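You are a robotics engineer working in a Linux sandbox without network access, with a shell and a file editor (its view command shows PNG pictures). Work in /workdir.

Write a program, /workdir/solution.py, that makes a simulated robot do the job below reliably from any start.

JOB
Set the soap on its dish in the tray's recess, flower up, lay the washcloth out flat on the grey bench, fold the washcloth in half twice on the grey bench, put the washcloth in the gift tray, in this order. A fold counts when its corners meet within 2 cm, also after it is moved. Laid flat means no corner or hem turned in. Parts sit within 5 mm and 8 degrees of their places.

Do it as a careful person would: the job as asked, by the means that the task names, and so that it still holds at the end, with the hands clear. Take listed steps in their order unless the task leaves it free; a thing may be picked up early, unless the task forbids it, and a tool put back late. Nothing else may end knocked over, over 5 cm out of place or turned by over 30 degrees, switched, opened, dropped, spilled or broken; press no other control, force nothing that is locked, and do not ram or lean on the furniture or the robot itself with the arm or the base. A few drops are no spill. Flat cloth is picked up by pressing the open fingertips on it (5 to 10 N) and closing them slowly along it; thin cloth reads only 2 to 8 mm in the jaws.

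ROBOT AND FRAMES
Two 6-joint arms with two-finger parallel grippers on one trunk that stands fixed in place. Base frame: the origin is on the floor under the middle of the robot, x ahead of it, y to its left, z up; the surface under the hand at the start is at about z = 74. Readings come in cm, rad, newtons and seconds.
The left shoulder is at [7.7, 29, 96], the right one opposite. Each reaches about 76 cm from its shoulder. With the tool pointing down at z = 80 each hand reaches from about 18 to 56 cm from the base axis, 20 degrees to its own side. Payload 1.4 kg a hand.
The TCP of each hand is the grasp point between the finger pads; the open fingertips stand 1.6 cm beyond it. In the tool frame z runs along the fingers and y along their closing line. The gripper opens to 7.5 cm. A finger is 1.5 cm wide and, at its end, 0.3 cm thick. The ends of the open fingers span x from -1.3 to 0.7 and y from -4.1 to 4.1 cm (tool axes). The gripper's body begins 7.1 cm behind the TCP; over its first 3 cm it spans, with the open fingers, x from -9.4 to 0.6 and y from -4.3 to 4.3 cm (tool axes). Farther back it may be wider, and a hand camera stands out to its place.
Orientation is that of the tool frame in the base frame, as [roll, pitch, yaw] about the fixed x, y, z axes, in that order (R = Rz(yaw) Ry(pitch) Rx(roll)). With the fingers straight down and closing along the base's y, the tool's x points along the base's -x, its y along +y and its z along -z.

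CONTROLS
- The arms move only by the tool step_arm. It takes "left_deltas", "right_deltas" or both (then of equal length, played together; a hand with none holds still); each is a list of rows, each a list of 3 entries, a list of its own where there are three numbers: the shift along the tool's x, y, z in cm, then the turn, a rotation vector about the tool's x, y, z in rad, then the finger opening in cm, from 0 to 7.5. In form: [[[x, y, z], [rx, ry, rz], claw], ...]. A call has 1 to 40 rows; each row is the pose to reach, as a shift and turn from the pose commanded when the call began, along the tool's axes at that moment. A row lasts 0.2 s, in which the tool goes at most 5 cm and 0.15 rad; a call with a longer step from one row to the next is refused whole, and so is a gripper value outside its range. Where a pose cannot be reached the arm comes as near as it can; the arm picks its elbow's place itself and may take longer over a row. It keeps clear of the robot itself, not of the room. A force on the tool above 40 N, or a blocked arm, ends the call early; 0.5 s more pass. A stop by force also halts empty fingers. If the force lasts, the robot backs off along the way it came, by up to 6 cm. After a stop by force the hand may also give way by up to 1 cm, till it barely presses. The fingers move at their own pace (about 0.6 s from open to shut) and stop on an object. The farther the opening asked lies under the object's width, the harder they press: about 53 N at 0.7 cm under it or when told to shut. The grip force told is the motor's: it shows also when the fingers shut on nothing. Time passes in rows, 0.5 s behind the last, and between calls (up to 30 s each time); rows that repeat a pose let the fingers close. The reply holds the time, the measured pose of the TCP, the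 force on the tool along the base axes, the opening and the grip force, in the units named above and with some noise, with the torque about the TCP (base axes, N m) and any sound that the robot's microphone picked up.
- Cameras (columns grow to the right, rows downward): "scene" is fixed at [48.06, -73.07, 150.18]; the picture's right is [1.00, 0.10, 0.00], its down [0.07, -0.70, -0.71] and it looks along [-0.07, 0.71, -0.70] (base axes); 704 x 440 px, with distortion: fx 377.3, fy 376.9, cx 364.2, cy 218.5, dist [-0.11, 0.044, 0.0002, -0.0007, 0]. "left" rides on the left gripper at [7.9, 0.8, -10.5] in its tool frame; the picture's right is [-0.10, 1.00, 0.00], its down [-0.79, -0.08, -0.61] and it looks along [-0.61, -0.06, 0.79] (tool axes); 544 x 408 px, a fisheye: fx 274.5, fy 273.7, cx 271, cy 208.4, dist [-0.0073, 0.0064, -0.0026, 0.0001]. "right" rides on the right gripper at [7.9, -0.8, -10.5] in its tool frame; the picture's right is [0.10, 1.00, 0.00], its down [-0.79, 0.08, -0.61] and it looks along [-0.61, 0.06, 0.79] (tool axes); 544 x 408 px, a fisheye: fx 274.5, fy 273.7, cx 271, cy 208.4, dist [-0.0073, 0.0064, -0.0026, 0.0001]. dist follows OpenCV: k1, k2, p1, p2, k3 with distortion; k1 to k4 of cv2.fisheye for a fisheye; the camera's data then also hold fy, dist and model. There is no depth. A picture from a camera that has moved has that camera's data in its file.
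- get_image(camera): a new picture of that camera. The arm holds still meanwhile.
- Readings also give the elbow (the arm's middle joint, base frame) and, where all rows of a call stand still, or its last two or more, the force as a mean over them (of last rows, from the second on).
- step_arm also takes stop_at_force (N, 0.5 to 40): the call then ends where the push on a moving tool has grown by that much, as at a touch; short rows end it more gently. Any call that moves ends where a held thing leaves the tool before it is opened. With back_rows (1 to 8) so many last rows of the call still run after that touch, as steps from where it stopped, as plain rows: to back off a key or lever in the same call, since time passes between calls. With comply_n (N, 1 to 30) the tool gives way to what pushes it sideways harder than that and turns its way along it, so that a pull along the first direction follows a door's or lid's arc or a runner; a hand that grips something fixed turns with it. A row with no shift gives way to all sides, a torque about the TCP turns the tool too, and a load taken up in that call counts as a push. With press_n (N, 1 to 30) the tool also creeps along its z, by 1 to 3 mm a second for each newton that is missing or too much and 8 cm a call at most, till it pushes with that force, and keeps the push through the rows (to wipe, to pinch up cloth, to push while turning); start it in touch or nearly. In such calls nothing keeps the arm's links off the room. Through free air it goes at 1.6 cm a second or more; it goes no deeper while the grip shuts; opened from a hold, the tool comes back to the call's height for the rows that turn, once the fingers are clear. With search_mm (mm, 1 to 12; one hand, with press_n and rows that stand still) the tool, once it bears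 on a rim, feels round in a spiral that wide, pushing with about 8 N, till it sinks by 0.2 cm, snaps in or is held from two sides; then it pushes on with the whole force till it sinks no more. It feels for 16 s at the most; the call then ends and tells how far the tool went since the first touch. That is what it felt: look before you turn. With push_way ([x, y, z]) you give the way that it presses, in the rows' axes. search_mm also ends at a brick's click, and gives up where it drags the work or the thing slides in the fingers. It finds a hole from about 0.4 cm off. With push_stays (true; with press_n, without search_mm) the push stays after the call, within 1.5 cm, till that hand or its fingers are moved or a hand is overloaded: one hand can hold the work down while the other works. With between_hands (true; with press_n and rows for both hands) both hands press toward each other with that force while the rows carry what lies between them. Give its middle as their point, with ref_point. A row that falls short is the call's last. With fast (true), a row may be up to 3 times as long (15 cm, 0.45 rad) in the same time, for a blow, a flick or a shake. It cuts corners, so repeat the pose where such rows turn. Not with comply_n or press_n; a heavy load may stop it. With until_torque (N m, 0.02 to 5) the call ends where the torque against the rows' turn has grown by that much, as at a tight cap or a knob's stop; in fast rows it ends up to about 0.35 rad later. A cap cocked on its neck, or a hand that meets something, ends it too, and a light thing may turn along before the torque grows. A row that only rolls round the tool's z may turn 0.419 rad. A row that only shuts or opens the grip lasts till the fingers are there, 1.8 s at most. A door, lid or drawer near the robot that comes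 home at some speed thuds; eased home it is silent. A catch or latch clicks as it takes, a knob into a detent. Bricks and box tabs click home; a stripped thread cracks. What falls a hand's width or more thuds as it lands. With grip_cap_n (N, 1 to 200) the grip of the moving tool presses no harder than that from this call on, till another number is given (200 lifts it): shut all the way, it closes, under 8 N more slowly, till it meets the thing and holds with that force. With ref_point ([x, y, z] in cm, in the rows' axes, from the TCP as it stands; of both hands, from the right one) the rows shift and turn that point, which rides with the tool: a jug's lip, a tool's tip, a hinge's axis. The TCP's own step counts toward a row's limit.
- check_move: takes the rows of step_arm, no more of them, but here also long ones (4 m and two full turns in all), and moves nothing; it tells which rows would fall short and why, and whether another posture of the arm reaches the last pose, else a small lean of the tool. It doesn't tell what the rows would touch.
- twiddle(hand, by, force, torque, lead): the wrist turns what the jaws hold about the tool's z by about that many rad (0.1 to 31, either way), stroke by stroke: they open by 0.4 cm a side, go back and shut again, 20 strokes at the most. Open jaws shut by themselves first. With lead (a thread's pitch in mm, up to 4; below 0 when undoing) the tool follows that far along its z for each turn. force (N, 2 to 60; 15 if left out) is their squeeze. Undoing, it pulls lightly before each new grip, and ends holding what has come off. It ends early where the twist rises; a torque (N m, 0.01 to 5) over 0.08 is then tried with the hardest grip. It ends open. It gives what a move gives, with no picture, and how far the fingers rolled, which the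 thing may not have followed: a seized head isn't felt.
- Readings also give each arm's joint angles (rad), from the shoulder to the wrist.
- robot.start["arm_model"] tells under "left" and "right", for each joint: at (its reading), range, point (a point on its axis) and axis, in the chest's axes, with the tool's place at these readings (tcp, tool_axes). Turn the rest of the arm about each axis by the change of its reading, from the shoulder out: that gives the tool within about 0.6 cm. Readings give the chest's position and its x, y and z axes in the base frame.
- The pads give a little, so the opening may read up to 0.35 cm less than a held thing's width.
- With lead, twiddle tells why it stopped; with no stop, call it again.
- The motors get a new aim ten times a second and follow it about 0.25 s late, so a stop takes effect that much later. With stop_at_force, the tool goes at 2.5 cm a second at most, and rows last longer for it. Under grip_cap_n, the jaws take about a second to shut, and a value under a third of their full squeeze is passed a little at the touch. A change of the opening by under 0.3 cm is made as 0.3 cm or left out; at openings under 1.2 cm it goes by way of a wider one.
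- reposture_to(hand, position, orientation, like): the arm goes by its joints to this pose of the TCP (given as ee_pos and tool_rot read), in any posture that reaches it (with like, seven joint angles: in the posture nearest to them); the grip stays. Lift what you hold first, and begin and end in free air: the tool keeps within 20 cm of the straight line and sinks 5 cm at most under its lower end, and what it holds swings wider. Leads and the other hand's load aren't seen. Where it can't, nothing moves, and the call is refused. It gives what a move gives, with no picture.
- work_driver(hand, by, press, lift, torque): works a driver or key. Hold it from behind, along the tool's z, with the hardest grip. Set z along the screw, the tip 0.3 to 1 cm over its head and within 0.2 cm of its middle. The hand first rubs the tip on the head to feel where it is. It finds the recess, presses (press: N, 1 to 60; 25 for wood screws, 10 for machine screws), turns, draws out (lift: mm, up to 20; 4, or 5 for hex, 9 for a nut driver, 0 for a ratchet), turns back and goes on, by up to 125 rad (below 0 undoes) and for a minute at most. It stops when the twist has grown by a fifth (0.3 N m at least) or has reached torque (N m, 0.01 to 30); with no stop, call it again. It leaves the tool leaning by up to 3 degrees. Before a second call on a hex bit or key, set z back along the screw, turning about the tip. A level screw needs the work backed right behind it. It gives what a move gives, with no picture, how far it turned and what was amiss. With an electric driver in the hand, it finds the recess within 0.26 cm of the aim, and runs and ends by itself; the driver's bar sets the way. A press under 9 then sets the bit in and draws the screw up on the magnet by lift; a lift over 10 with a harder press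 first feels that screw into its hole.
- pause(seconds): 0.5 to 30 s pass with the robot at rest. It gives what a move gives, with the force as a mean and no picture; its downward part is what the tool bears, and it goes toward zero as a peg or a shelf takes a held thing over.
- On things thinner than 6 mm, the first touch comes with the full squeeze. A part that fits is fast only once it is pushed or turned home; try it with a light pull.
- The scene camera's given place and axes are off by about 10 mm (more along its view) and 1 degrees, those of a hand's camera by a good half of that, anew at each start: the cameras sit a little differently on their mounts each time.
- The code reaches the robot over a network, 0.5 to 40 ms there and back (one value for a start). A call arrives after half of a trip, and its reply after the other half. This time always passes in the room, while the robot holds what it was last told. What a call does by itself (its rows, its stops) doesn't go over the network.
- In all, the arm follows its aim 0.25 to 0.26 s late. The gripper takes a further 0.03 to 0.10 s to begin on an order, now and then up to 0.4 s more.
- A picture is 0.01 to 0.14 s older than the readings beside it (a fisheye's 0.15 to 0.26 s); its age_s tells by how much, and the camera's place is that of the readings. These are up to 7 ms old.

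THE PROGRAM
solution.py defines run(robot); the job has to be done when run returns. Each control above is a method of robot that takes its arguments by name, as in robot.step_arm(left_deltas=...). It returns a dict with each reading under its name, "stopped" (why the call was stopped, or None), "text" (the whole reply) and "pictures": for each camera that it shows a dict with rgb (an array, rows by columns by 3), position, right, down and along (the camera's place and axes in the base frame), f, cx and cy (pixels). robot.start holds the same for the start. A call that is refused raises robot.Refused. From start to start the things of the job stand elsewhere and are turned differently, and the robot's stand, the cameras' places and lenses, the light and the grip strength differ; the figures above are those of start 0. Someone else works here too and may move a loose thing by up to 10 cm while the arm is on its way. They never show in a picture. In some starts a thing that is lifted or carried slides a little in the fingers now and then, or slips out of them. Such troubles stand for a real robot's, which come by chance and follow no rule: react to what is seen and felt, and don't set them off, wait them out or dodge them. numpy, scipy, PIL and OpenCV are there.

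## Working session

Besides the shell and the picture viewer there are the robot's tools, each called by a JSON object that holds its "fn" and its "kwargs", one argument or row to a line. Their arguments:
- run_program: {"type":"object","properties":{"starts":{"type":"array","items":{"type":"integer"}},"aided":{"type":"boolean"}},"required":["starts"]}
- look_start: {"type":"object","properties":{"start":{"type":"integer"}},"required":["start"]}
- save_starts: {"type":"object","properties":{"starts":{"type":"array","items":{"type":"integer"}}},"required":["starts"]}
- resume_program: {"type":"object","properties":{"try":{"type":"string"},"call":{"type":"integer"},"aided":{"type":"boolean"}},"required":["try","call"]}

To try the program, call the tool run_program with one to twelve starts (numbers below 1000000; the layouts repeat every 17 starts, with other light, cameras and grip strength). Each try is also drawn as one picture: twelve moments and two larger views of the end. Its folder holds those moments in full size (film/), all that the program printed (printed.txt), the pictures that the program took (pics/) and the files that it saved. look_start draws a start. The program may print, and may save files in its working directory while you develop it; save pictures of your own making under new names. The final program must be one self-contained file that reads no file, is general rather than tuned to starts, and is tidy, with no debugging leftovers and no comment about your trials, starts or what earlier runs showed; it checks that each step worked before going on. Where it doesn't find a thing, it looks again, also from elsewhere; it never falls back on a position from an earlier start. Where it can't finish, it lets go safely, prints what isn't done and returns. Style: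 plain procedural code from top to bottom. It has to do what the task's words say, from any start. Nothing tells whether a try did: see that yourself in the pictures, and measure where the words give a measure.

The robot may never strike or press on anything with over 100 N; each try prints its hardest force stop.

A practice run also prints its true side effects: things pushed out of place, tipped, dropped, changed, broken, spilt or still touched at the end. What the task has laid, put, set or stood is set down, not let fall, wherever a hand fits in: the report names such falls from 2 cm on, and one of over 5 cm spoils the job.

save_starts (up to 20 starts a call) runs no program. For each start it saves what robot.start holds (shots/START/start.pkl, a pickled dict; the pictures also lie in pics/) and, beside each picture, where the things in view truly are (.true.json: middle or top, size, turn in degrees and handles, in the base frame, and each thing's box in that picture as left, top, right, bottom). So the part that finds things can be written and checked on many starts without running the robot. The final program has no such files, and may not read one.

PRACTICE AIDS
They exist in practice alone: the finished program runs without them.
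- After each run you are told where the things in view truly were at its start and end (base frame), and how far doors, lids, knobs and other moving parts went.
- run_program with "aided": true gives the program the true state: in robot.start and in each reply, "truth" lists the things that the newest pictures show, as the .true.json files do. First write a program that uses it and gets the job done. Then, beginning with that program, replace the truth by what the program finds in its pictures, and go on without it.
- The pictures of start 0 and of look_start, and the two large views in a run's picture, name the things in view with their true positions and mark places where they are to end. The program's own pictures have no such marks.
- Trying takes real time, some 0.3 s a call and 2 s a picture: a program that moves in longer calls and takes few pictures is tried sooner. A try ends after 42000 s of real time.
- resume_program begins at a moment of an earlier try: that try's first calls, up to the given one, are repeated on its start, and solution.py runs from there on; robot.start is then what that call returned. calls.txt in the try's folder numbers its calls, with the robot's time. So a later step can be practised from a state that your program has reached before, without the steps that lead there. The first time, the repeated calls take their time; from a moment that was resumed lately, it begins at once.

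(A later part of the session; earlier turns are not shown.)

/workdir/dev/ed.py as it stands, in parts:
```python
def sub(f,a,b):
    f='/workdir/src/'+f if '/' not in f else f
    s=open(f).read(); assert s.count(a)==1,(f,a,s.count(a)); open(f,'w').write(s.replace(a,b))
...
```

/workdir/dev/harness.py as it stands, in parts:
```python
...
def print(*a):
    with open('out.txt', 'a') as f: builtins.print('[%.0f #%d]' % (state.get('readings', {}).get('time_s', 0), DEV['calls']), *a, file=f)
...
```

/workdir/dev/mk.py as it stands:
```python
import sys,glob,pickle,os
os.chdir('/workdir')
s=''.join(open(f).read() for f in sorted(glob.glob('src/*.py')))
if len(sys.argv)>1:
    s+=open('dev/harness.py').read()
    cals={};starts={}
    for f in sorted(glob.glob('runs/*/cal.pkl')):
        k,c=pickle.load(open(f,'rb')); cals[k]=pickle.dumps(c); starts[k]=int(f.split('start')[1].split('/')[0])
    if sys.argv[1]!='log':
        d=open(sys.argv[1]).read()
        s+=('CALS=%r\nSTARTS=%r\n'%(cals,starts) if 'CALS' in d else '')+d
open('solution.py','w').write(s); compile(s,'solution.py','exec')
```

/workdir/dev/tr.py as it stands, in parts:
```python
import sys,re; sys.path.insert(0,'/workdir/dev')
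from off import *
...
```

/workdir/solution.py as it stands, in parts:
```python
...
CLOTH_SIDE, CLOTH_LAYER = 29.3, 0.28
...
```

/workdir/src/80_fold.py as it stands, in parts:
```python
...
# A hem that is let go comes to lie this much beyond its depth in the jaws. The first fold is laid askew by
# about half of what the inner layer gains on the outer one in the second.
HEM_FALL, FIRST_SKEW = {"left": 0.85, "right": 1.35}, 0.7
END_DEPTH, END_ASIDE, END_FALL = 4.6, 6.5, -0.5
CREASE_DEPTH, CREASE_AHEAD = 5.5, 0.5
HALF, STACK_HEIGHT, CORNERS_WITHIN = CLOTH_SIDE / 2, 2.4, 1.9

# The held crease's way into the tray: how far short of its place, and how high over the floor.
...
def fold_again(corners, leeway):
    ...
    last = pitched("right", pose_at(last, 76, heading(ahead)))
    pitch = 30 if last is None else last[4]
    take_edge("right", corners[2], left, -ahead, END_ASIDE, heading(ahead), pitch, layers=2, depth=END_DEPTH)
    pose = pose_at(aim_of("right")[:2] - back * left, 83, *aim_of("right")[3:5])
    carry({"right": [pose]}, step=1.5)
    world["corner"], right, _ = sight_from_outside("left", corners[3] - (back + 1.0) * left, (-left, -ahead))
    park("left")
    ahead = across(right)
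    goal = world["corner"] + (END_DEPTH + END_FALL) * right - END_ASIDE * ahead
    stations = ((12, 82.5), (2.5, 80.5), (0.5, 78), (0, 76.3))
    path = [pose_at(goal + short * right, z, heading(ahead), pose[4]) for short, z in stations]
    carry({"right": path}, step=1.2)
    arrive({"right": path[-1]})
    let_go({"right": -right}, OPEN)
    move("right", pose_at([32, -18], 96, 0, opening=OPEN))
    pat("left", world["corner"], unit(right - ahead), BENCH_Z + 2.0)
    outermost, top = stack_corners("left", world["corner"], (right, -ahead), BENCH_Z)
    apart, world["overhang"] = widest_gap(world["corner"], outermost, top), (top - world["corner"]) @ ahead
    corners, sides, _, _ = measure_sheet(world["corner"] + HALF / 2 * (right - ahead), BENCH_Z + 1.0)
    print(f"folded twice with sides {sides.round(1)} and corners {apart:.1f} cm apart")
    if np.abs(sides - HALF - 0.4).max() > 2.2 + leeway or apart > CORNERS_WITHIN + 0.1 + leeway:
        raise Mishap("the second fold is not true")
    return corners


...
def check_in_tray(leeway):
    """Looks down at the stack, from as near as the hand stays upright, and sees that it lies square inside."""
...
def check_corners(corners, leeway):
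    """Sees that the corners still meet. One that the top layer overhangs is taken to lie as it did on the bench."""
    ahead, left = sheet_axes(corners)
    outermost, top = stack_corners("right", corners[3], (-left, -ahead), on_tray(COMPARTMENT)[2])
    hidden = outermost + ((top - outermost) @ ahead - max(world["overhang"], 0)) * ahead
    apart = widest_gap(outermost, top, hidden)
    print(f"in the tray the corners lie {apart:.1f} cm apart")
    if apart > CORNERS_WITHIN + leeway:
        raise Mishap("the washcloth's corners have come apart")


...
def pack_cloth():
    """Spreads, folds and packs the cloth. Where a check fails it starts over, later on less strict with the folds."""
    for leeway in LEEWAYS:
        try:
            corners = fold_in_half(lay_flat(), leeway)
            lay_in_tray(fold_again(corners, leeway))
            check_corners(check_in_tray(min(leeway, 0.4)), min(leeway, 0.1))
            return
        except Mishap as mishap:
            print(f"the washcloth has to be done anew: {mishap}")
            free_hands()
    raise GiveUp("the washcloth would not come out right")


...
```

View /workdir/viz/a.png

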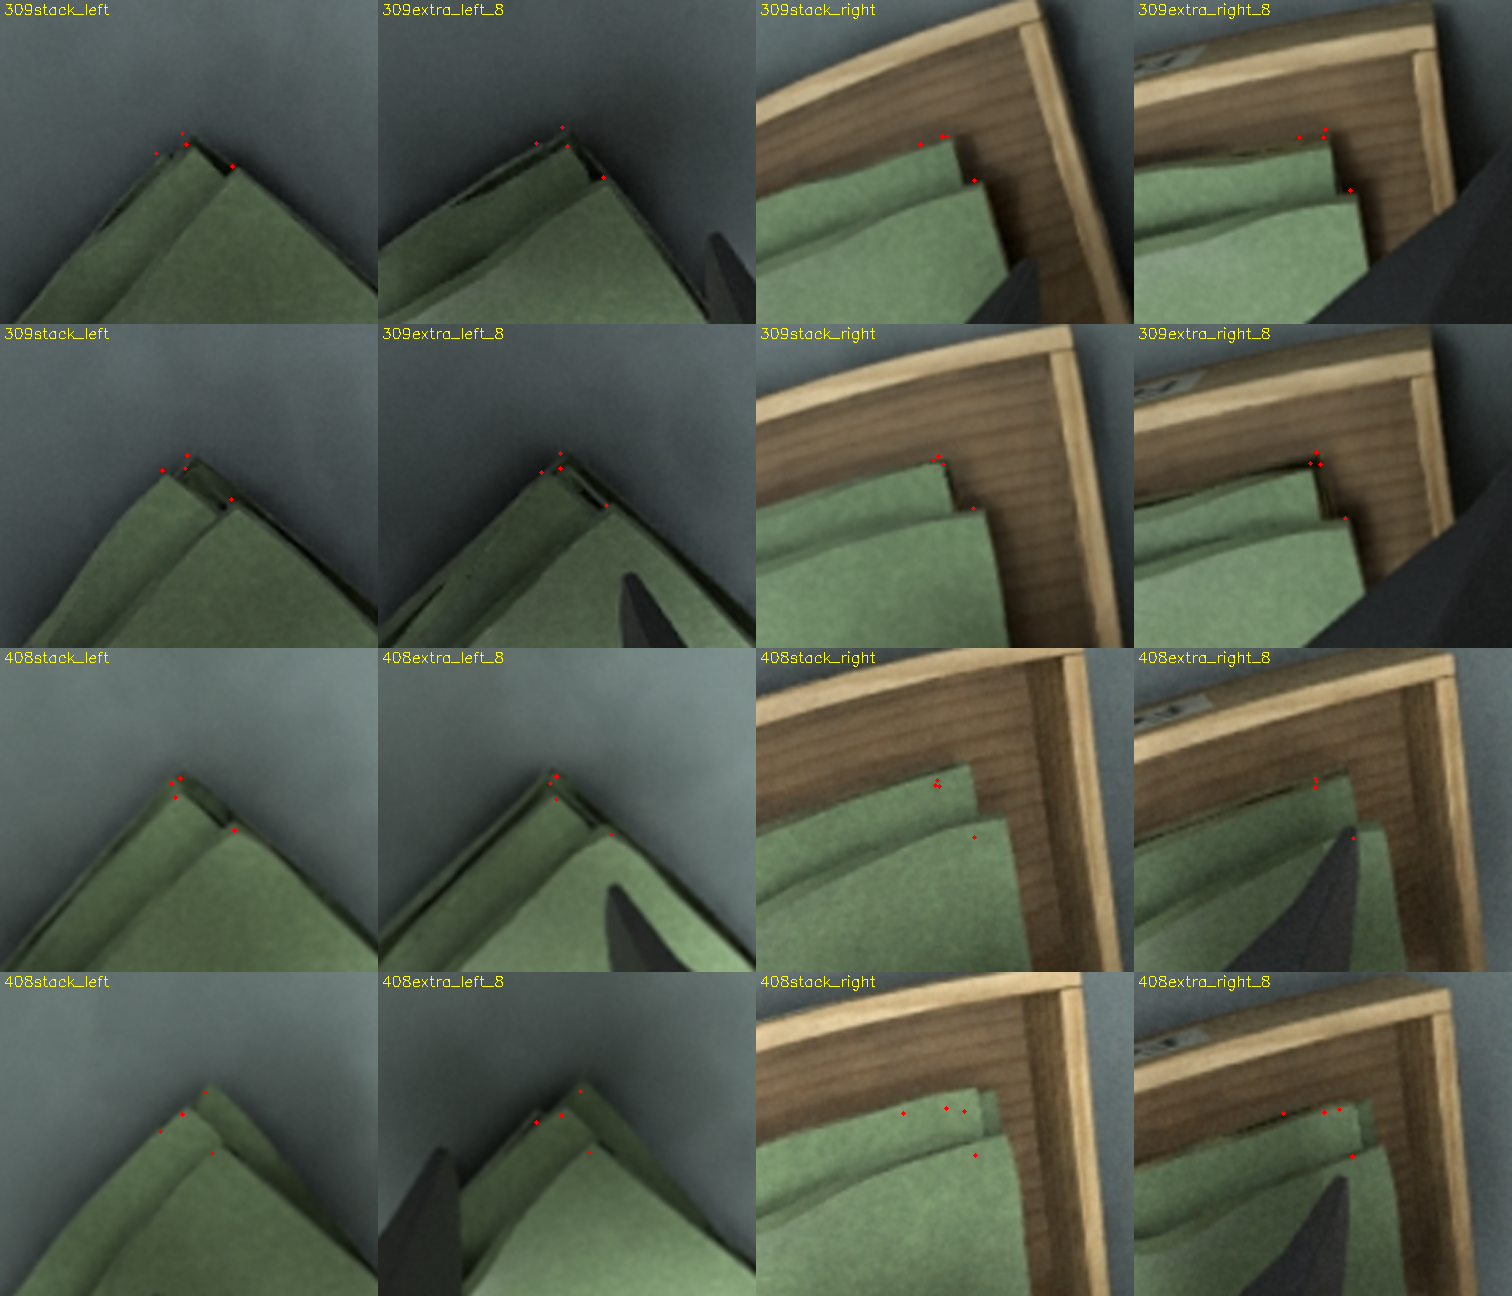

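```bash
cd /workdir; cat > /tmp/e3.py <<'E'
import sys; sys.path.insert(0,'/workdir/dev')
from ed import *
sub('80_fold.py','''# about half of what the inner layer gains on the outer one in the second.
''','''# about half of what the inner layer gains on the outer one in the second, and the second a little short of
# the far edge, toward which the top layer creeps on the way into the tray.
''')
sub('80_fold.py','END_DEPTH, END_ASIDE, END_FALL = 4.6, 6.5, -0.5','END_DEPTH, END_ASIDE, END_FALL, END_CREEP = 4.6, 6.5, -0.7, 0.3')
sub('80_fold.py','* right - END_ASIDE * ahead','* right - (END_ASIDE + END_CREEP) * ahead')
sub('80_fold.py','HALF, STACK_HEIGHT, CORNERS_WITHIN = CLOTH_SIDE / 2, 2.4, 1.9\n','''HALF, STACK_HEIGHT = CLOTH_SIDE / 2, 2.4

# The widest gap allowed between the corners that are seen; in the tray more of them are hidden.
BENCH_GAP, TRAY_GAP = 1.9, 1.7
''')
sub('80_fold.py','apart > CORNERS_WITHIN + 0.1 + leeway:','apart > BENCH_GAP + leeway:')
sub('80_fold.py','apart > CORNERS_WITHIN + leeway:','apart > TRAY_GAP + leeway:')
sub('80_fold.py','check_corners(check_in_tray(min(leeway, 0.4)), min(leeway, 0.1))','check_corners(check_in_tray(min(leeway, 0.4)), min(leeway, 0.3))')
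E
python3 /tmp/e3.py; python3 dev/mk.py; python3 dev/lint.py; rm -rf dev/src_031; cp -r src dev/src_031; md5sum solution.py; diff <(cat dev/src_029/*.py) solution.py
```

```text
unused run
2026 lines
921274609d1611cdbdfaf48d65bd08ee  solution.py
1160c1160
<     """How high a thing's foot is carried: over the tray's rim, and over the cloth where that lies in the way."""
---
>     """How high a thing's foot is carried: low, but over what lies in the way."""
1162,1165c1162,1166
<     over_cloth = on_map(distance_to(world["heap"]), way).min() < 1.5
<     over_tray = beyond_box(way, world["tray"], TRAY_SIZE).min() < 5
<     over_others = on_map(world["room"], way).min() < 4
<     return max(BENCH_Z + (7.5 if over_cloth else 4.4 if over_tray else 4.0 if over_others else 2.0), goal[2] + 1.5)
---
>     obstacles = ((7.5, on_map(distance_to(world["heap"]), way).min() < 1.5),
>                  (4.4, beyond_box(way, world["tray"], TRAY_SIZE).min() < 5),
>                  (4.0, on_map(world["room"], way).min() < 4),
>                  (2.9, world["board"] is not None and beyond_box(way, world["board"], BOARD_SIZE).min() < 5))
>     return max(BENCH_Z + max((height for height, met in obstacles if met), default=2.0), goal[2] + 1.5)
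1168,1170c1169,1171
< def holding_pose(hand, thing, goal, pitch):
<     """The pose in which the hand has the held thing at a goal, or None."""
<     poses = grips(hand, thing, goal, pitch)
---
> def holding_pose(hand, thing, goal, pitch, spare=0.0):
>     """The pose in which the hand has the held thing at a goal, if it can with reach to spare, or None."""
>     poses = grips(hand, thing, goal, pitch, spare) or grips(hand, thing, goal, pitch)
1179c1180
<     pose, start = holding_pose(hand, thing, goal, pitch), aim_of(hand)
---
>     pose, start = holding_pose(hand, thing, goal, pitch, spare=0.5), aim_of(hand)
1467c1468
< def camera_over(hand, place, yaws, z=BENCH_Z + 7.5):
---
> def camera_over(hand, place, yaws, z):
1475c1476
<             if lean is not None and clear_of_beam(pose, 0.5):
---
>             if lean is not None and lean < 35 and clear_of_beam(pose, 0.5):
1483c1484
< def sight_from_outside(hand, corner, ways):
---
> def sight_from_outside(hand, corner, ways, floor=BENCH_Z):
1484a1486,1487
>     yaws = np.sign(ways[0][1]) * np.arange(90, 136, 15)
>     z = floor + (7.5 if floor == BENCH_Z else 9.0)
1486,1488c1489,1491
<         pose = camera_over(hand, corner - 4.0 * ways[0] - 2.5 * ways[1], -SIDE[hand] * np.arange(90, 136, 15))
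<         travel(hand, pose, height=pose[2] + 3 * (length(aim_of(hand)[:2] - pose[:2]) > 8))
<         shape = seen_shape([look(hand)], CLOTH_Z + 0.1)
---
>         pose = camera_over(hand, corner - 4.0 * ways[0] - 2.5 * ways[1], yaws, z)
>         travel(hand, pose, height=z + 3 * (length(aim_of(hand)[:2] - pose[:2]) > 8))
>         shape = seen_shape([look(hand)], floor + CLOTH_LAYER + 0.1)
1773c1776,1777
< # about half of what the inner layer gains on the outer one in the second.
---
> # about half of what the inner layer gains on the outer one in the second, and the second a little short of
> # the far edge, toward which the top layer creeps on the way into the tray.
1775c1779
< END_DEPTH, END_ASIDE, END_FALL = 4.6, 6.5, -0.5
---
> END_DEPTH, END_ASIDE, END_FALL, END_CREEP = 4.6, 6.5, -0.7, 0.3
1777c1781,1784
< HALF = CLOTH_SIDE / 2
---
> HALF, STACK_HEIGHT = CLOTH_SIDE / 2, 2.4
> 
> # The widest gap allowed between the corners that are seen; in the tray more of them are hidden.
> BENCH_GAP, TRAY_GAP = 1.9, 1.7
1793c1800
< def top_corner(view, corner, ways):
---
> def top_corner(view, corner, ways, floor):
1800c1807
<         pixels = project(view, np.insert(points, 2, BENCH_Z + 2.4, -1))
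---
>         pixels = project(view, np.insert(points, 2, floor + STACK_HEIGHT, -1))
1808,1812c1815,1822
< def corners_apart(hand, lowest, ways):
<     """How far the lowest, the outermost and the top corner of a stack lie from one another."""
<     outermost, *ways = sight_from_outside(hand, lowest, ways)
<     corners = np.array([lowest, outermost, top_corner(look(hand), outermost, ways)])
<     return length(corners[:, None] - corners).max()
---
> def stack_corners(hand, corner, ways, floor):
>     """The outermost and the top corner of a stack, where all four of the cloth's corners lie."""
>     outermost, *ways = sight_from_outside(hand, corner, ways, floor)
>     return outermost, top_corner(look(hand), outermost, ways, floor)
> 
> 
> def widest_gap(*points):
>     return length(np.array(points)[:, None] - points).max()
1860c1870
<     goal = world["corner"] + (END_DEPTH + END_FALL) * right - END_ASIDE * ahead
---
>     goal = world["corner"] + (END_DEPTH + END_FALL) * right - (END_ASIDE + END_CREEP) * ahead
1868c1878,1879
<     apart = corners_apart("left", world["corner"], (right, -ahead))
---
>     outermost, top = stack_corners("left", world["corner"], (right, -ahead), BENCH_Z)
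>     apart, world["overhang"] = widest_gap(world["corner"], outermost, top), (top - world["corner"]) @ ahead
1871c1882
<     if np.abs(sides - HALF - 0.4).max() > 2.2 + leeway or apart > 2.3 + leeway:
---
>     if np.abs(sides - HALF - 0.4).max() > 2.2 + leeway or apart > BENCH_GAP + leeway:
1876c1887
< def lay_in_tray(corners, leeway):
---
> def lay_in_tray(corners):
1899d1909
<     check_in_tray(leeway)
1915a1926,1937
>     return corners
> 
> 
> def check_corners(corners, leeway):
>     """Sees that the corners still meet. One that the top layer overhangs is taken to lie as it did on the bench."""
>     ahead, left = sheet_axes(corners)
>     outermost, top = stack_corners("right", corners[3], (-left, -ahead), on_tray(COMPARTMENT)[2])
>     hidden = outermost + ((top - outermost) @ ahead - max(world["overhang"], 0)) * ahead
>     apart = widest_gap(outermost, top, hidden)
>     print(f"in the tray the corners lie {apart:.1f} cm apart")
>     if apart > TRAY_GAP + leeway:
>         raise Mishap("the washcloth's corners have come apart")
1920c1942,1943
< THING_MOVES, CLOTH_ATTEMPTS, LATEST_ATTEMPT = 14, 6, 2400
---
> THING_MOVES = 14
> LEEWAYS = (0.0, 0.0, 0.1, 0.2, 0.4, 2.0)
1963,1965c1986,1987
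<     """Spreads, folds and packs the cloth, and starts over where a check fails; each time a little less strictly."""
<     for attempt in range(CLOTH_ATTEMPTS):
<         leeway = 0.2 * attempt
---
>     """Spreads, folds and packs the cloth. Where a check fails it starts over, later on less strict with the folds."""
>     for leeway in LEEWAYS:
1968c1990,1991
<             lay_in_tray(fold_again(corners, leeway), leeway)
---
>             lay_in_tray(fold_again(corners, leeway))
>             check_corners(check_in_tray(min(leeway, 0.4)), min(leeway, 0.3))
1971c1994
<             print(f"starting over with the washcloth: {mishap}")
---
>             print(f"the washcloth has to be done anew: {mishap}")
1973,1974d1995
<         if state["readings"]["time_s"] > LATEST_ATTEMPT:
<             break
```

{"fn": "run_program", "kwargs": {
  "starts": [313,314,315,316,317,318,319,320,321,322,323,324]
}}

```text
start 313: the program ran to its end; ended at 606 s after 372 calls; force stops 0; side effects: none; picture: runs/031_start313/film.png
truly, at the start (base frame, cm): wooden gift tray middle [42.2, -22.2, 75.7], turned 174.0 degrees; soap dish middle [26.8, 30.0, 75.2], turned 0.0 degrees; round soap middle [47.6, 16.7, 75.2], turned -77.0 degrees; washcloth middle [37.6, 5.2, 76.5], its own corners [[40.6, 11.1, 74.3], [31.8, 6.0, 74.3], [34.0, -10.2, 74.3], [43.5, 11.4, 74.3]], 31% lying open; grey bench top [58.5, 6.5, 74.0], turned -90.0 degrees; gift tray top [46.4, -22.6, 74.6], turned 174.0 degrees; dish board middle [40.7, 37.0, 74.4], turned -77.0 degrees
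truly, at the end (base frame, cm): wooden gift tray middle [42.2, -22.1, 75.7], turned 174.0 degrees; soap dish middle [31.9, -20.9, 78.0], turned -6.0 degrees; round soap middle [31.8, -21.0, 79.9], turned -76.0 degrees; washcloth middle [46.3, -23.3, 76.0], its own corners [[53.8, -16.7, 74.9], [53.6, -16.8, 75.5], [54.0, -16.6, 76.2], [53.6, -17.4, 76.8]], 25% lying open; grey bench top [58.5, 6.5, 74.0], turned -90.0 degrees; gift tray top [46.4, -22.6, 74.6], turned 174.0 degrees; dish board middle [40.7, 37.0, 74.4], turned -77.0 degrees
the dish is -0.11, 0.07 cm from its place
the soap is -0.18, -0.00 cm from its place
the cloth trails 37.6 cm
the next corner makes 94 degrees, 26.0 cm from the held one
laid out with sides [29.7 27.9 28.2 30.2], straying 0.9 cm, blunt by 0.6 cm
laid out with sides [29.9 28.5 29.1 30. ], straying 0.8 cm, blunt by 0.5 cm
laid out with sides [29.9 29.5 29.4 30.2], straying 0.6 cm, blunt by 0.4 cm
folded once with sides [14.9 30.5 14.9 29.8], straying 0.9 cm, blunt by 1.2 cm
folded twice with sides [15.6 15.  16.2 15.6] and corners 1.2 cm apart
laid in with sides [15.4 14.3 16.4 15.1], straying 0.7 cm, blunt by 0.9 cm
in the tray the corners lie 0.9 cm apart
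the soap is -0.17, -0.01 cm from its place
all done

start 314: the program ran to its end; ended at 118 s after 79 calls; force stops 0; side effects: none; picture: runs/031_start314/film.png
truly, at the start (base frame, cm): wooden gift tray middle [53.7, -40.6, 75.7], turned -158.0 degrees; soap dish middle [63.4, -11.6, 75.2], turned -41.0 degrees; round soap middle [36.4, 17.1, 75.2], turned 96.0 degrees; washcloth middle [47.6, -14.8, 76.5], its own corners [[50.6, -9.0, 74.3], [41.8, -14.0, 74.3], [44.0, -30.2, 74.3], [53.5, -8.6, 74.3]], 31% lying open; grey bench top [68.5, -13.5, 74.0], turned -90.0 degrees; gift tray top [57.6, -39.1, 74.6], turned -158.0 degrees; dish board middle [50.9, 17.8, 74.4], turned -72.0 degrees
truly, at the end (base frame, cm): wooden gift tray middle [53.7, -40.6, 75.7], turned -158.0 degrees; soap dish middle [68.7, -20.1, 75.2], turned -42.0 degrees; round soap middle [36.4, 17.1, 75.2], turned 96.0 degrees; washcloth middle [47.6, -14.8, 76.5], its own corners [[50.6, -9.0, 74.3], [41.8, -14.0, 74.3], [44.0, -30.2, 74.3], [53.5, -8.6, 74.3]], 31% lying open; grey bench top [68.5, -13.5, 74.0], turned -90.0 degrees; gift tray top [57.6, -39.1, 74.6], turned -158.0 degrees; dish board middle [50.9, 17.8, 74.4], turned -72.0 degrees
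stopped: the dish is out of reach
not done: dish in the recess; soap on the dish, flower up; washcloth laid flat, folded twice and in the tray

start 315: the program ran to its end; ended at 559 s after 349 calls; force stops 0; side effects: none; picture: runs/031_start315/film.png
truly, at the start (base frame, cm): wooden gift tray middle [42.6, -36.1, 75.7], turned 179.0 degrees; soap dish middle [43.1, 32.7, 76.1], turned 10.0 degrees; round soap middle [27.8, 26.9, 75.2], turned 105.0 degrees; washcloth middle [42.6, -4.8, 76.5], its own corners [[45.6, 1.1, 74.3], [36.8, -4.0, 74.3], [39.0, -20.2, 74.3], [48.5, 1.4, 74.3]], 31% lying open; grey bench top [63.5, -3.5, 74.0], turned -90.0 degrees; gift tray top [46.8, -36.1, 74.6], turned 179.0 degrees; dish board middle [44.0, 27.7, 74.4], turned -80.0 degrees
truly, at the end (base frame, cm): wooden gift tray middle [42.6, -36.1, 75.7], turned 179.0 degrees; soap dish middle [32.5, -35.8, 78.0], turned 179.0 degrees; round soap middle [32.3, -35.9, 79.9], turned 100.0 degrees; washcloth middle [46.7, -36.7, 75.9], its own corners [[53.9, -30.1, 74.9], [53.5, -30.0, 75.5], [54.1, -29.6, 76.0], [54.3, -30.6, 77.0]], 27% lying open; grey bench top [63.5, -3.5, 74.0], turned -90.0 degrees; gift tray top [46.8, -36.2, 74.6], turned 179.0 degrees; dish board middle [44.0, 27.7, 74.4], turned -80.0 degrees
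the dish is 0.11, 0.09 cm from its place
the soap is -0.05, 0.01 cm from its place
the cloth trails 37.7 cm
the next corner makes 94 degrees, 24.5 cm from the held one
laid out with sides [30.  27.8 28.4 30.1], straying 1.0 cm, blunt by 0.7 cm
laid out with sides [29.8 29.1 29.6 29.9], straying 0.4 cm, blunt by 0.6 cm
folded once with sides [14.8 30.5 14.5 30.2], straying 0.6 cm, blunt by 0.7 cm
folded twice with sides [15.8 14.2 15.8 15.8] and corners 1.2 cm apart
laid in with sides [16.2 15.  15.8 15.5], straying 1.1 cm, blunt by 1.6 cm
in the tray the corners lie 0.8 cm apart
the soap is -0.07, 0.00 cm from its place
all done

start 316: the program ran to its end; ended at 587 s after 376 calls; force stops 0; side effects: none; picture: runs/031_start316/film.png
truly, at the start (base frame, cm): wooden gift tray middle [42.6, -30.0, 75.7], turned 178.0 degrees; soap dish middle [46.1, 39.8, 76.1], turned -8.0 degrees; round soap middle [29.7, 14.3, 75.2], turned -60.0 degrees; washcloth middle [42.6, 0.2, 76.5], its own corners [[45.6, 6.1, 74.3], [36.8, 1.0, 74.3], [39.0, -15.2, 74.3], [48.5, 6.4, 74.3]], 31% lying open; grey bench top [63.5, 1.5, 74.0], turned -90.0 degrees; gift tray top [46.8, -30.2, 74.6], turned 178.0 degrees; dish board middle [45.4, 34.9, 74.4], turned -98.0 degrees
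truly, at the end (base frame, cm): wooden gift tray middle [42.6, -30.5, 75.7], turned 178.0 degrees; soap dish middle [32.5, -30.4, 78.0], turned -2.0 degrees; round soap middle [32.7, -30.2, 79.9], turned -70.0 degrees; washcloth middle [46.9, -30.6, 75.9], its own corners [[54.6, -24.0, 74.9], [54.2, -23.9, 75.5], [54.2, -23.6, 76.1], [54.3, -24.9, 76.9]], 26% lying open; grey bench top [63.5, 1.5, 74.0], turned -90.0 degrees; gift tray top [46.8, -30.6, 74.6], turned 178.0 degrees; dish board middle [45.4, 34.9, 74.4], turned -98.0 degrees
the dish is 0.07, 0.07 cm from its place
the soap is -0.02, 0.38 cm from its place
the soap is 0.29, -0.01 cm from its place
the cloth trails 36.7 cm
the next corner makes 93 degrees, 26.4 cm from the held one
laid out with sides [29.5 29.  29.4 30.2], straying 0.8 cm, blunt by 0.5 cm
laid out with sides [29.7 29.3 29.6 30.1], straying 0.5 cm, blunt by 0.5 cm
folded once with sides [14.8 30.1 14.7 30.3], straying 0.5 cm, blunt by 0.7 cm
folded twice with sides [15.5 14.4 16.  15.9] and corners 1.3 cm apart
laid in with sides [15.5 14.8 15.7 15.6], straying 0.6 cm, blunt by 0.9 cm
in the tray the corners lie 1.2 cm apart
the soap is 0.29, 0.00 cm from its place
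all done

start 317: the program ran to its end; ended at 584 s after 361 calls; force stops 0; side effects: none; picture: runs/031_start317/film.png
truly, at the start (base frame, cm): wooden gift tray middle [47.2, -40.0, 75.7], turned -173.0 degrees; soap dish middle [44.2, 22.0, 76.1], turned -21.0 degrees; round soap middle [58.6, 6.1, 75.2], turned -20.0 degrees; washcloth middle [42.7, -14.8, 76.4], its own corners [[45.6, -8.9, 74.3], [36.8, -14.0, 74.3], [39.0, -30.1, 74.3], [48.7, -8.6, 74.3]], 31% lying open; grey bench top [63.5, -13.5, 74.0], turned -90.0 degrees; gift tray top [51.4, -39.5, 74.6], turned -173.0 degrees; dish board middle [42.4, 17.3, 74.4], turned -111.0 degrees
truly, at the end (base frame, cm): wooden gift tray middle [47.2, -40.0, 75.7], turned -173.0 degrees; soap dish middle [37.2, -41.2, 78.0], turned -172.0 degrees; round soap middle [37.0, -41.3, 79.9], turned -62.0 degrees; washcloth middle [51.8, -39.9, 75.9], its own corners [[58.3, -33.1, 74.9], [58.2, -33.0, 75.4], [58.6, -31.7, 75.8], [59.1, -32.9, 76.9]], 26% lying open; grey bench top [63.5, -13.5, 74.0], turned -90.0 degrees; gift tray top [51.4, -39.5, 74.6], turned -173.0 degrees; dish board middle [42.4, 17.3, 74.4], turned -111.0 degrees
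the dish is 0.09, -0.01 cm from its place
the soap is -0.07, 0.06 cm from its place
the cloth trails 37.0 cm
the next corner makes 94 degrees, 26.5 cm from the held one
laid out with sides [29.6 27.9 28.  29.9], straying 0.7 cm, blunt by 0.5 cm
laid out with sides [29.6 30.  29.7 30.2], straying 0.7 cm, blunt by 0.5 cm
folded once with sides [14.8 30.3 14.6 30.9], straying 0.5 cm, blunt by 0.8 cm
folded twice with sides [15.7 13.9 16.2 16. ] and corners 1.3 cm apart
laid in with sides [15.6 15.4 16.5 15.4], straying 1.1 cm, blunt by 1.2 cm
in the tray the corners lie 0.9 cm apart
the soap is -0.08, 0.06 cm from its place
all done

start 318: the program ran to its end; ended at 1073 s after 622 calls; force stops 0; side effects: none; picture: runs/031_start318/film.png
truly, at the start (base frame, cm): wooden gift tray middle [52.8, -29.3, 75.7], turned 175.0 degrees; soap dish middle [41.0, 24.6, 75.2], turned 29.0 degrees; round soap middle [55.2, -9.3, 75.2], turned -111.0 degrees; washcloth middle [52.5, 0.2, 76.4], its own corners [[55.6, 6.0, 74.3], [46.8, 1.0, 74.3], [48.8, -15.3, 74.3], [61.9, 6.5, 74.4]], 32% lying open; grey bench top [73.5, 1.5, 74.0], turned -90.0 degrees; gift tray top [57.0, -29.7, 74.6], turned 175.0 degrees; dish board middle [55.6, 36.2, 74.4], turned -78.0 degrees
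truly, at the end (base frame, cm): wooden gift tray middle [52.6, -29.3, 75.7], turned 175.0 degrees; soap dish middle [42.5, -28.4, 78.0], turned 175.0 degrees; round soap middle [42.3, -28.5, 79.9], turned -123.0 degrees; washcloth middle [57.3, -29.2, 75.9], its own corners [[65.2, -23.1, 75.5], [65.2, -23.2, 74.9], [65.5, -24.2, 76.7], [65.1, -22.8, 76.0]], 26% lying open; grey bench top [73.5, 1.5, 74.0], turned -90.0 degrees; gift tray top [56.8, -29.7, 74.6], turned 175.0 degrees; dish board middle [55.6, 36.2, 74.4], turned -78.0 degrees
the dish is 0.12, 0.02 cm from its place
the soap is -0.09, -0.02 cm from its place
the cloth trails 23.1 cm
the cloth trails 23.1 cm
the cloth trails 27.1 cm
the cloth trails 22.7 cm
the cloth trails 28.2 cm
the washcloth has to be done anew: two neighbouring corners of the washcloth were not found
the cloth trails 21.6 cm
the cloth trails 35.5 cm
the next corner makes 91 degrees, 26.6 cm from the held one
laid out with sides [29.3 28.9 29.6 30.1], straying 0.5 cm, blunt by 0.7 cm
laid out with sides [29.6 29.6 29.6 30. ], straying 0.4 cm, blunt by 0.6 cm
folded once with sides [14.8 30.4 14.8 30.4], straying 0.3 cm, blunt by 0.5 cm
folded twice with sides [15.3 15.3 15.7 16. ] and corners 1.1 cm apart
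laid in with sides [16.5 14.9 16.9 14.9], straying 0.9 cm, blunt by 1.2 cm
in the tray the corners lie 1.0 cm apart
the soap is -0.10, -0.01 cm from its place
all done

start 319: the program ran to its end; ended at 1003 s after 582 calls; force stops 0; side effects: none; picture: runs/031_start319/film.png
truly, at the start (base frame, cm): wooden gift tray middle [47.0, -36.0, 75.7], turned -174.0 degrees; soap dish middle [45.1, 31.4, 76.1], turned -5.0 degrees; round soap middle [43.1, 7.5, 75.2], turned -98.0 degrees; washcloth middle [42.6, -9.8, 76.5], its own corners [[45.6, -3.9, 74.3], [36.8, -9.0, 74.3], [39.0, -25.2, 74.3], [48.5, -3.6, 74.3]], 31% lying open; grey bench top [63.5, -8.5, 74.0], turned -90.0 degrees; gift tray top [51.2, -35.5, 74.6], turned -174.0 degrees; dish board middle [44.7, 26.5, 74.4], turned -95.0 degrees
truly, at the end (base frame, cm): wooden gift tray middle [47.0, -35.9, 75.7], turned -174.0 degrees; soap dish middle [36.9, -36.9, 78.0], turned -174.0 degrees; round soap middle [36.7, -37.1, 79.9], turned -97.0 degrees; washcloth middle [51.0, -35.4, 75.9], its own corners [[57.8, -27.9, 74.9], [56.7, -28.4, 77.1], [56.7, -27.5, 76.5], [57.9, -27.9, 75.9]], 26% lying open; grey bench top [63.5, -8.5, 74.0], turned -90.0 degrees; gift tray top [51.2, -35.5, 74.6], turned -174.0 degrees; dish board middle [44.7, 26.5, 74.4], turned -95.0 degrees
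the dish is 0.10, 0.04 cm from its place
the soap is -0.18, -0.05 cm from its place
the cloth trails 35.0 cm
the next corner makes 94 degrees, 27.1 cm from the held one
laid out with sides [29.6 27.6 28.4 30.2], straying 0.9 cm, blunt by 0.6 cm
laid out with sides [29.9 28.7 29.  30.1], straying 0.6 cm, blunt by 0.4 cm
folded once with sides [15.1 30.2 15.5 29.6], straying 0.8 cm, blunt by 0.8 cm
folded twice with sides [14.5 14.7 15.7 15.8] and corners 2.3 cm apart
the washcloth has to be done anew: the second fold is not true
the cloth trails 21.5 cm
the cloth trails 26.3 cm
the cloth trails 35.2 cm
the next corner makes 92 degrees, 26.3 cm from the held one
laid out with sides [29.6 29.1 29.7 29.9], straying 0.7 cm, blunt by 0.6 cm
laid out with sides [29.7 29.4 29.4 30. ], straying 0.5 cm, blunt by 0.4 cm
folded once with sides [15.1 30.3 14.6 30.3], straying 0.7 cm, blunt by 0.9 cm
folded twice with sides [15.5 14.9 16.5 15.4] and corners 1.5 cm apart
laid in with sides [15.3 14.5 16.1 14.7], straying 0.7 cm, blunt by 0.7 cm
in the tray the corners lie 1.5 cm apart
the soap is -0.18, -0.04 cm from its place
all done

start 320: the program ran to its end; ended at 568 s after 339 calls; force stops 0; side effects: none; picture: runs/031_start320/film.png
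truly, at the start (base frame, cm): wooden gift tray middle [50.7, -36.1, 75.7], turned -172.0 degrees; soap dish middle [63.9, 6.8, 75.2], turned -166.0 degrees; round soap middle [34.2, -3.4, 75.2], turned -62.0 degrees; washcloth middle [47.6, -9.8, 76.5], its own corners [[50.6, -3.9, 74.3], [41.8, -9.0, 74.3], [44.0, -25.2, 74.3], [53.5, -3.6, 74.3]], 31% lying open; grey bench top [68.5, -8.5, 74.0], turned -90.0 degrees; gift tray top [54.9, -35.5, 74.6], turned -172.0 degrees; dish board middle [47.6, 24.5, 74.4], turned -71.0 degrees
truly, at the end (base frame, cm): wooden gift tray middle [50.7, -36.1, 75.7], turned -172.0 degrees; soap dish middle [40.7, -37.3, 78.0], turned -173.0 degrees; round soap middle [40.7, -37.3, 79.9], turned -58.0 degrees; washcloth middle [54.6, -35.9, 76.0], its own corners [[61.5, -29.1, 74.9], [61.0, -28.8, 75.5], [61.2, -27.7, 76.1], [61.4, -28.8, 77.0]], 26% lying open; grey bench top [68.5, -8.5, 74.0], turned -90.0 degrees; gift tray top [54.9, -35.5, 74.6], turned -172.0 degrees; dish board middle [47.6, 24.5, 74.4], turned -71.0 degrees
the dish is 0.11, 0.05 cm from its place
the soap is 0.09, 0.11 cm from its place
the cloth trails 35.5 cm
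the next corner makes 93 degrees, 25.6 cm from the held one
laid out with sides [29.5 28.8 29.2 30.4], straying 0.6 cm, blunt by 0.6 cm
laid out with sides [29.8 29.8 29.5 30.2], straying 0.5 cm, blunt by 0.5 cm
folded once with sides [14.8 30.1 15.1 30.6], straying 0.5 cm, blunt by 0.9 cm
folded twice with sides [15.7 14.2 15.8 15.9] and corners 1.1 cm apart
laid in with sides [16.1 14.9 16.1 15.8], straying 1.1 cm, blunt by 1.5 cm
in the tray the corners lie 0.9 cm apart
the soap is 0.10, 0.09 cm from its place
all done

start 321: the program ran to its end; ended at 531 s after 328 calls; force stops 0; side effects: none; picture: runs/031_start321/film.png
truly, at the start (base frame, cm): wooden gift tray middle [47.9, -33.1, 75.7], turned 169.0 degrees; soap dish middle [47.6, 32.2, 76.1], turned -29.0 degrees; round soap middle [58.5, -4.0, 75.2], turned 144.0 degrees; washcloth middle [42.6, -4.8, 76.5], its own corners [[45.6, 1.1, 74.3], [36.8, -4.0, 74.3], [39.0, -20.2, 74.3], [48.5, 1.4, 74.3]], 31% lying open; grey bench top [63.5, -3.5, 74.0], turned -90.0 degrees; gift tray top [52.0, -33.9, 74.6], turned 169.0 degrees; dish board middle [45.2, 27.9, 74.4], turned -119.0 degrees
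truly, at the end (base frame, cm): wooden gift tray middle [47.9, -33.1, 75.7], turned 169.0 degrees; soap dish middle [37.9, -31.2, 78.0], turned -11.0 degrees; round soap middle [37.6, -31.4, 79.9], turned 145.0 degrees; washcloth middle [52.2, -33.7, 76.0], its own corners [[60.8, -28.9, 74.9], [60.4, -28.6, 75.5], [60.8, -28.1, 76.0], [60.7, -29.2, 77.0]], 26% lying open; grey bench top [63.5, -3.5, 74.0], turned -90.0 degrees; gift tray top [52.0, -33.9, 74.6], turned 169.0 degrees; dish board middle [45.2, 27.9, 74.4], turned -119.0 degrees
the dish is 0.13, -0.02 cm from its place
the soap is -0.15, -0.11 cm from its place
the cloth trails 37.3 cm
the next corner makes 94 degrees, 26.0 cm from the held one
laid out with sides [29.7 28.7 28.6 29.9], straying 0.8 cm, blunt by 0.5 cm
laid out with sides [29.6 29.8 29.4 29.9], straying 0.7 cm, blunt by 0.5 cm
folded once with sides [14.8 30.3 14.8 30.8], straying 0.5 cm, blunt by 0.8 cm
folded twice with sides [15.5 13.9 15.7 15.7] and corners 1.1 cm apart
laid in with sides [16.  14.8 15.9 15.6], straying 1.0 cm, blunt by 1.3 cm
in the tray the corners lie 1.1 cm apart
the soap is -0.15, -0.12 cm from its place
all done

start 322: the program ran to its end; ended at 542 s after 335 calls; force stops 0; side effects: none; picture: runs/031_start322/film.png
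truly, at the start (base frame, cm): wooden gift tray middle [49.0, -26.7, 75.7], turned -179.0 degrees; soap dish middle [28.9, 25.5, 75.2], turned 97.0 degrees; round soap middle [37.6, 16.2, 75.2], turned 106.0 degrees; washcloth middle [42.6, 0.2, 76.5], its own corners [[45.6, 6.1, 74.3], [36.8, 1.0, 74.3], [39.0, -15.2, 74.3], [48.5, 6.4, 74.3]], 31% lying open; grey bench top [63.5, 1.5, 74.0], turned -90.0 degrees; gift tray top [53.2, -26.6, 74.6], turned -179.0 degrees; dish board middle [44.6, 32.7, 74.4], turned -100.0 degrees
truly, at the end (base frame, cm): wooden gift tray middle [49.1, -26.6, 75.7], turned -179.0 degrees; soap dish middle [38.9, -26.6, 78.0], turned 1.0 degrees; round soap middle [38.6, -26.9, 79.9], turned 100.0 degrees; washcloth middle [53.6, -26.8, 76.0], its own corners [[61.3, -20.6, 74.9], [60.9, -20.4, 75.4], [61.1, -19.9, 76.0], [61.4, -20.8, 76.8]], 25% lying open; grey bench top [63.5, 1.5, 74.0], turned -90.0 degrees; gift tray top [53.3, -26.5, 74.6], turned -179.0 degrees; dish board middle [44.6, 32.7, 74.4], turned -100.0 degrees
the dish is 0.11, 0.07 cm from its place
the soap is -0.25, -0.17 cm from its place
the cloth trails 37.5 cm
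the next corner makes 97 degrees, 25.9 cm from the held one
laid out with sides [29.5 27.5 28.4 30.1], straying 1.1 cm, blunt by 0.4 cm
laid out with sides [29.9 29.3 29.5 30. ], straying 0.5 cm, blunt by 0.4 cm
folded once with sides [14.9 30.4 14.9 30.1], straying 0.7 cm, blunt by 0.9 cm
folded twice with sides [15.4 13.6 15.9 16. ] and corners 1.2 cm apart
laid in with sides [16.3 14.8 16.3 15.2], straying 1.2 cm, blunt by 1.6 cm
in the tray the corners lie 0.8 cm apart
the soap is -0.25, -0.17 cm from its place
all done

start 323: the program ran to its end; ended at 644 s after 388 calls; force stops 0; side effects: none; picture: runs/031_start323/film.png
truly, at the start (base frame, cm): wooden gift tray middle [55.9, -31.4, 75.7], turned 173.0 degrees; soap dish middle [54.0, 34.5, 76.1], turned -3.0 degrees; round soap middle [48.8, 8.3, 75.2], turned -11.0 degrees; washcloth middle [52.7, -4.7, 76.4], its own corners [[55.6, 1.1, 74.3], [46.8, -4.0, 74.3], [49.0, -19.6, 75.3], [58.9, 1.4, 74.3]], 31% lying open; grey bench top [73.5, -3.5, 74.0], turned -90.0 degrees; gift tray top [60.1, -31.9, 74.6], turned 173.0 degrees; dish board middle [53.7, 29.5, 74.4], turned -93.0 degrees
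truly, at the end (base frame, cm): wooden gift tray middle [55.9, -31.4, 75.7], turned 173.0 degrees; soap dish middle [45.7, -30.3, 78.0], turned 172.0 degrees; round soap middle [45.7, -30.3, 79.9], turned -10.0 degrees; washcloth middle [61.0, -31.9, 75.9], its own corners [[69.2, -26.1, 74.9], [69.1, -25.9, 75.5], [68.8, -25.6, 76.0], [69.0, -26.8, 77.3]], 26% lying open; grey bench top [73.5, -3.5, 74.0], turned -90.0 degrees; gift tray top [60.0, -32.0, 74.6], turned 173.0 degrees; dish board middle [53.7, 29.5, 74.4], turned -93.0 degrees
the dish is 0.02, -0.18 cm from its place
the soap is 0.08, 0.02 cm from its place
the cloth trails 36.1 cm
the next corner makes 93 degrees, 25.1 cm from the held one
laid out with sides [29.6 29.9 28.3 30. ], straying 2.3 cm, blunt by 0.6 cm
laid out with sides [29.4 30.5 29.5 29.6], straying 0.7 cm, blunt by 0.6 cm
folded once with sides [15.1 30.4 14.7 30.4], straying 0.4 cm, blunt by 0.5 cm
folded twice with sides [14.9 14.9 15.9 15.6] and corners 1.7 cm apart
laid in with sides [16.4 14.3 17.2 14.7], straying 0.7 cm, blunt by 1.1 cm
in the tray the corners lie 1.3 cm apart
the soap is 0.07, 0.02 cm from its place
all done

start 324: the program ran to its end; ended at 534 s after 325 calls; force stops 0; side effects: none; picture: runs/031_start324/film.png
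truly, at the start (base frame, cm): wooden gift tray middle [48.1, -35.5, 75.7], turned -165.0 degrees; soap dish middle [41.1, 28.8, 76.1], turned 26.0 degrees; round soap middle [43.8, 6.3, 75.2], turned -45.0 degrees; washcloth middle [47.6, -9.8, 76.5], its own corners [[50.6, -3.9, 74.3], [41.8, -9.0, 74.3], [44.0, -25.2, 74.3], [53.5, -3.6, 74.3]], 31% lying open; grey bench top [68.5, -8.5, 74.0], turned -90.0 degrees; gift tray top [52.2, -34.4, 74.6], turned -165.0 degrees; dish board middle [43.3, 24.3, 74.4], turned -64.0 degrees
truly, at the end (base frame, cm): wooden gift tray middle [48.1, -35.6, 75.7], turned -165.0 degrees; soap dish middle [38.3, -38.0, 78.0], turned 15.0 degrees; round soap middle [38.1, -38.2, 79.9], turned -43.0 degrees; washcloth middle [52.3, -34.9, 75.9], its own corners [[57.4, -26.8, 74.9], [57.1, -26.6, 75.5], [57.8, -26.2, 76.0], [57.8, -27.1, 77.1]], 26% lying open; grey bench top [68.5, -8.5, 74.0], turned -90.0 degrees; gift tray top [52.2, -34.5, 74.6], turned -165.0 degrees; dish board middle [43.3, 24.3, 74.4], turned -64.0 degrees
the dish is 0.15, 0.07 cm from its place
the soap is -0.15, 0.03 cm from its place
the cloth trails 35.0 cm
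the next corner makes 93 degrees, 26.2 cm from the held one
laid out with sides [29.8 27.6 28.3 30. ], straying 0.9 cm, blunt by 0.6 cm
laid out with sides [29.8 29.4 29.  30.4], straying 0.7 cm, blunt by 0.5 cm
folded once with sides [15.  30.6 15.3 30.1], straying 0.6 cm, blunt by 0.8 cm
folded twice with sides [15.7 14.2 15.9 15.8] and corners 1.1 cm apart
laid in with sides [16.  14.5 15.9 15.2], straying 0.9 cm, blunt by 1.3 cm
in the tray the corners lie 0.7 cm apart
the soap is -0.15, 0.01 cm from its place
all done
```

```bash
cd /workdir; cat > dev/r031.txt <<'E'
313 42.2 -22.1 174 31.9 -20.9 -6 31.8 -21.0 53.8 -16.7 53.6 -16.8 54.0 -16.6 53.6 -17.4
315 42.6 -36.1 179 32.5 -35.8 179 32.3 -35.9 53.9 -30.1 53.5 -30.0 54.1 -29.6 54.3 -30.6
316 42.6 -30.5 178 32.5 -30.4 -2 32.7 -30.2 54.6 -24.0 54.2 -23.9 54.2 -23.6 54.3 -24.9
317 47.2 -40.0 -173 37.2 -41.2 -172 37.0 -41.3 58.3 -33.1 58.2 -33.0 58.6 -31.7 59.1 -32.9
318 52.6 -29.3 175 42.5 -28.4 175 42.3 -28.5 65.2 -23.1 65.2 -23.2 65.5 -24.2 65.1 -22.8
319 47.0 -35.9 -174 36.9 -36.9 -174 36.7 -37.1 57.8 -27.9 56.7 -28.4 56.7 -27.5 57.9 -27.9
320 50.7 -36.1 -172 40.7 -37.3 -173 40.7 -37.3 61.5 -29.1 61.0 -28.8 61.2 -27.7 61.4 -28.8
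321 47.9 -33.1 169 37.9 -31.2 -11 37.6 -31.4 60.8 -28.9 60.4 -28.6 60.8 -28.1 60.7 -29.2
322 49.1 -26.6 -179 38.9 -26.6 1 38.6 -26.9 61.3 -20.6 60.9 -20.4 61.1 -19.9 61.4 -20.8
323 55.9 -31.4 173 45.7 -30.3 172 45.7 -30.3 69.2 -26.1 69.1 -25.9 68.8 -25.6 69.0 -26.8
324 48.1 -35.6 -165 38.3 -38.0 15 38.1 -38.2 57.4 -26.8 57.1 -26.6 57.8 -26.2 57.8 -27.1
E
cat > dev/judge.py <<'E'
import sys,numpy as np
for r in np.loadtxt(sys.argv[1],ndmin=2):
    t=r[1:3]; y=np.radians((r[3]+90)%180-90); R=np.array([[np.cos(y),-np.sin(y)],[np.sin(y),np.cos(y)]])
    d=(r[4:6]-t)@R-[-10.35,0]; s=(r[7:9]-t)@R-[-10.35,0]; sd=(r[7:9]-r[4:6])@R; C=r[9:].reshape(4,2)
    print(int(r[0]),'dish',d.round(2),round(np.hypot(*d),2),'turn',(r[6]-r[3]+90)%180-90,'| soap-recess',round(np.hypot(*s),2),'soap-dish',sd.round(2),round(np.hypot(*sd),2),'| corners',round(np.linalg.norm(C[:,None]-C,axis=-1).max(),2))
E
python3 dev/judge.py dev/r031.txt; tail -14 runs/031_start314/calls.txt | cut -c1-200
```

```text
313 dish [-0.02  0.12] 0.12 turn 0.0 | soap-recess 0.11 soap-dish [-0.09 -0.11] 0.14 | corners 0.89
315 dish [0.25 0.12] 0.28 turn 0.0 | soap-recess 0.05 soap-dish [-0.2 -0.1] 0.22 | corners 1.02
316 dish [ 0.25 -0.25] 0.36 turn 0.0 | soap-recess 0.45 soap-dish [0.19 0.21] 0.28 | corners 1.3
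317 dish [0.28 0.03] 0.28 turn 1.0 | soap-recess 0.08 soap-dish [-0.21 -0.07] 0.22 | corners 1.43
318 dish [0.21 0.02] 0.21 turn 0.0 | soap-recess 0.1 soap-dish [-0.19 -0.12] 0.22 | corners 1.46
319 dish [0.2  0.06] 0.21 turn 0.0 | soap-recess 0.12 soap-dish [-0.22 -0.18] 0.28 | corners 1.3
320 dish [0.28 0.2 ] 0.35 turn -1.0 | soap-recess 0.35 soap-dish [0. 0.] 0.0 | corners 1.43
321 dish [ 0.17 -0.04] 0.18 turn 0.0 | soap-recess 0.31 soap-dish [-0.26 -0.25] 0.36 | corners 1.1
322 dish [0.15 0.18] 0.23 turn 0.0 | soap-recess 0.19 soap-dish [-0.31 -0.29] 0.42 | corners 0.95
323 dish [ 0.09 -0.15] 0.18 turn -1.0 | soap-recess 0.18 soap-dish [0. 0.] 0.0 | corners 1.22
324 dish [0.26 0.22] 0.34 turn 0.0 | soap-recess 0.08 soap-dish [-0.24 -0.14] 0.28 | corners 0.9
66 100.5 s step_arm
67 101.5 s step_arm
68 102.5 s pause
69 102.5 s get_image
70 109.2 s step_arm
71 110.1 s step_arm
72 110.1 s get_image
73 111.6 s get_image
74 113.4 s step_arm
75 114.4 s pause
76 114.4 s get_image
77 116.2 s step_arm
78 117.2 s step_arm
79 118.0 s step_arm
```

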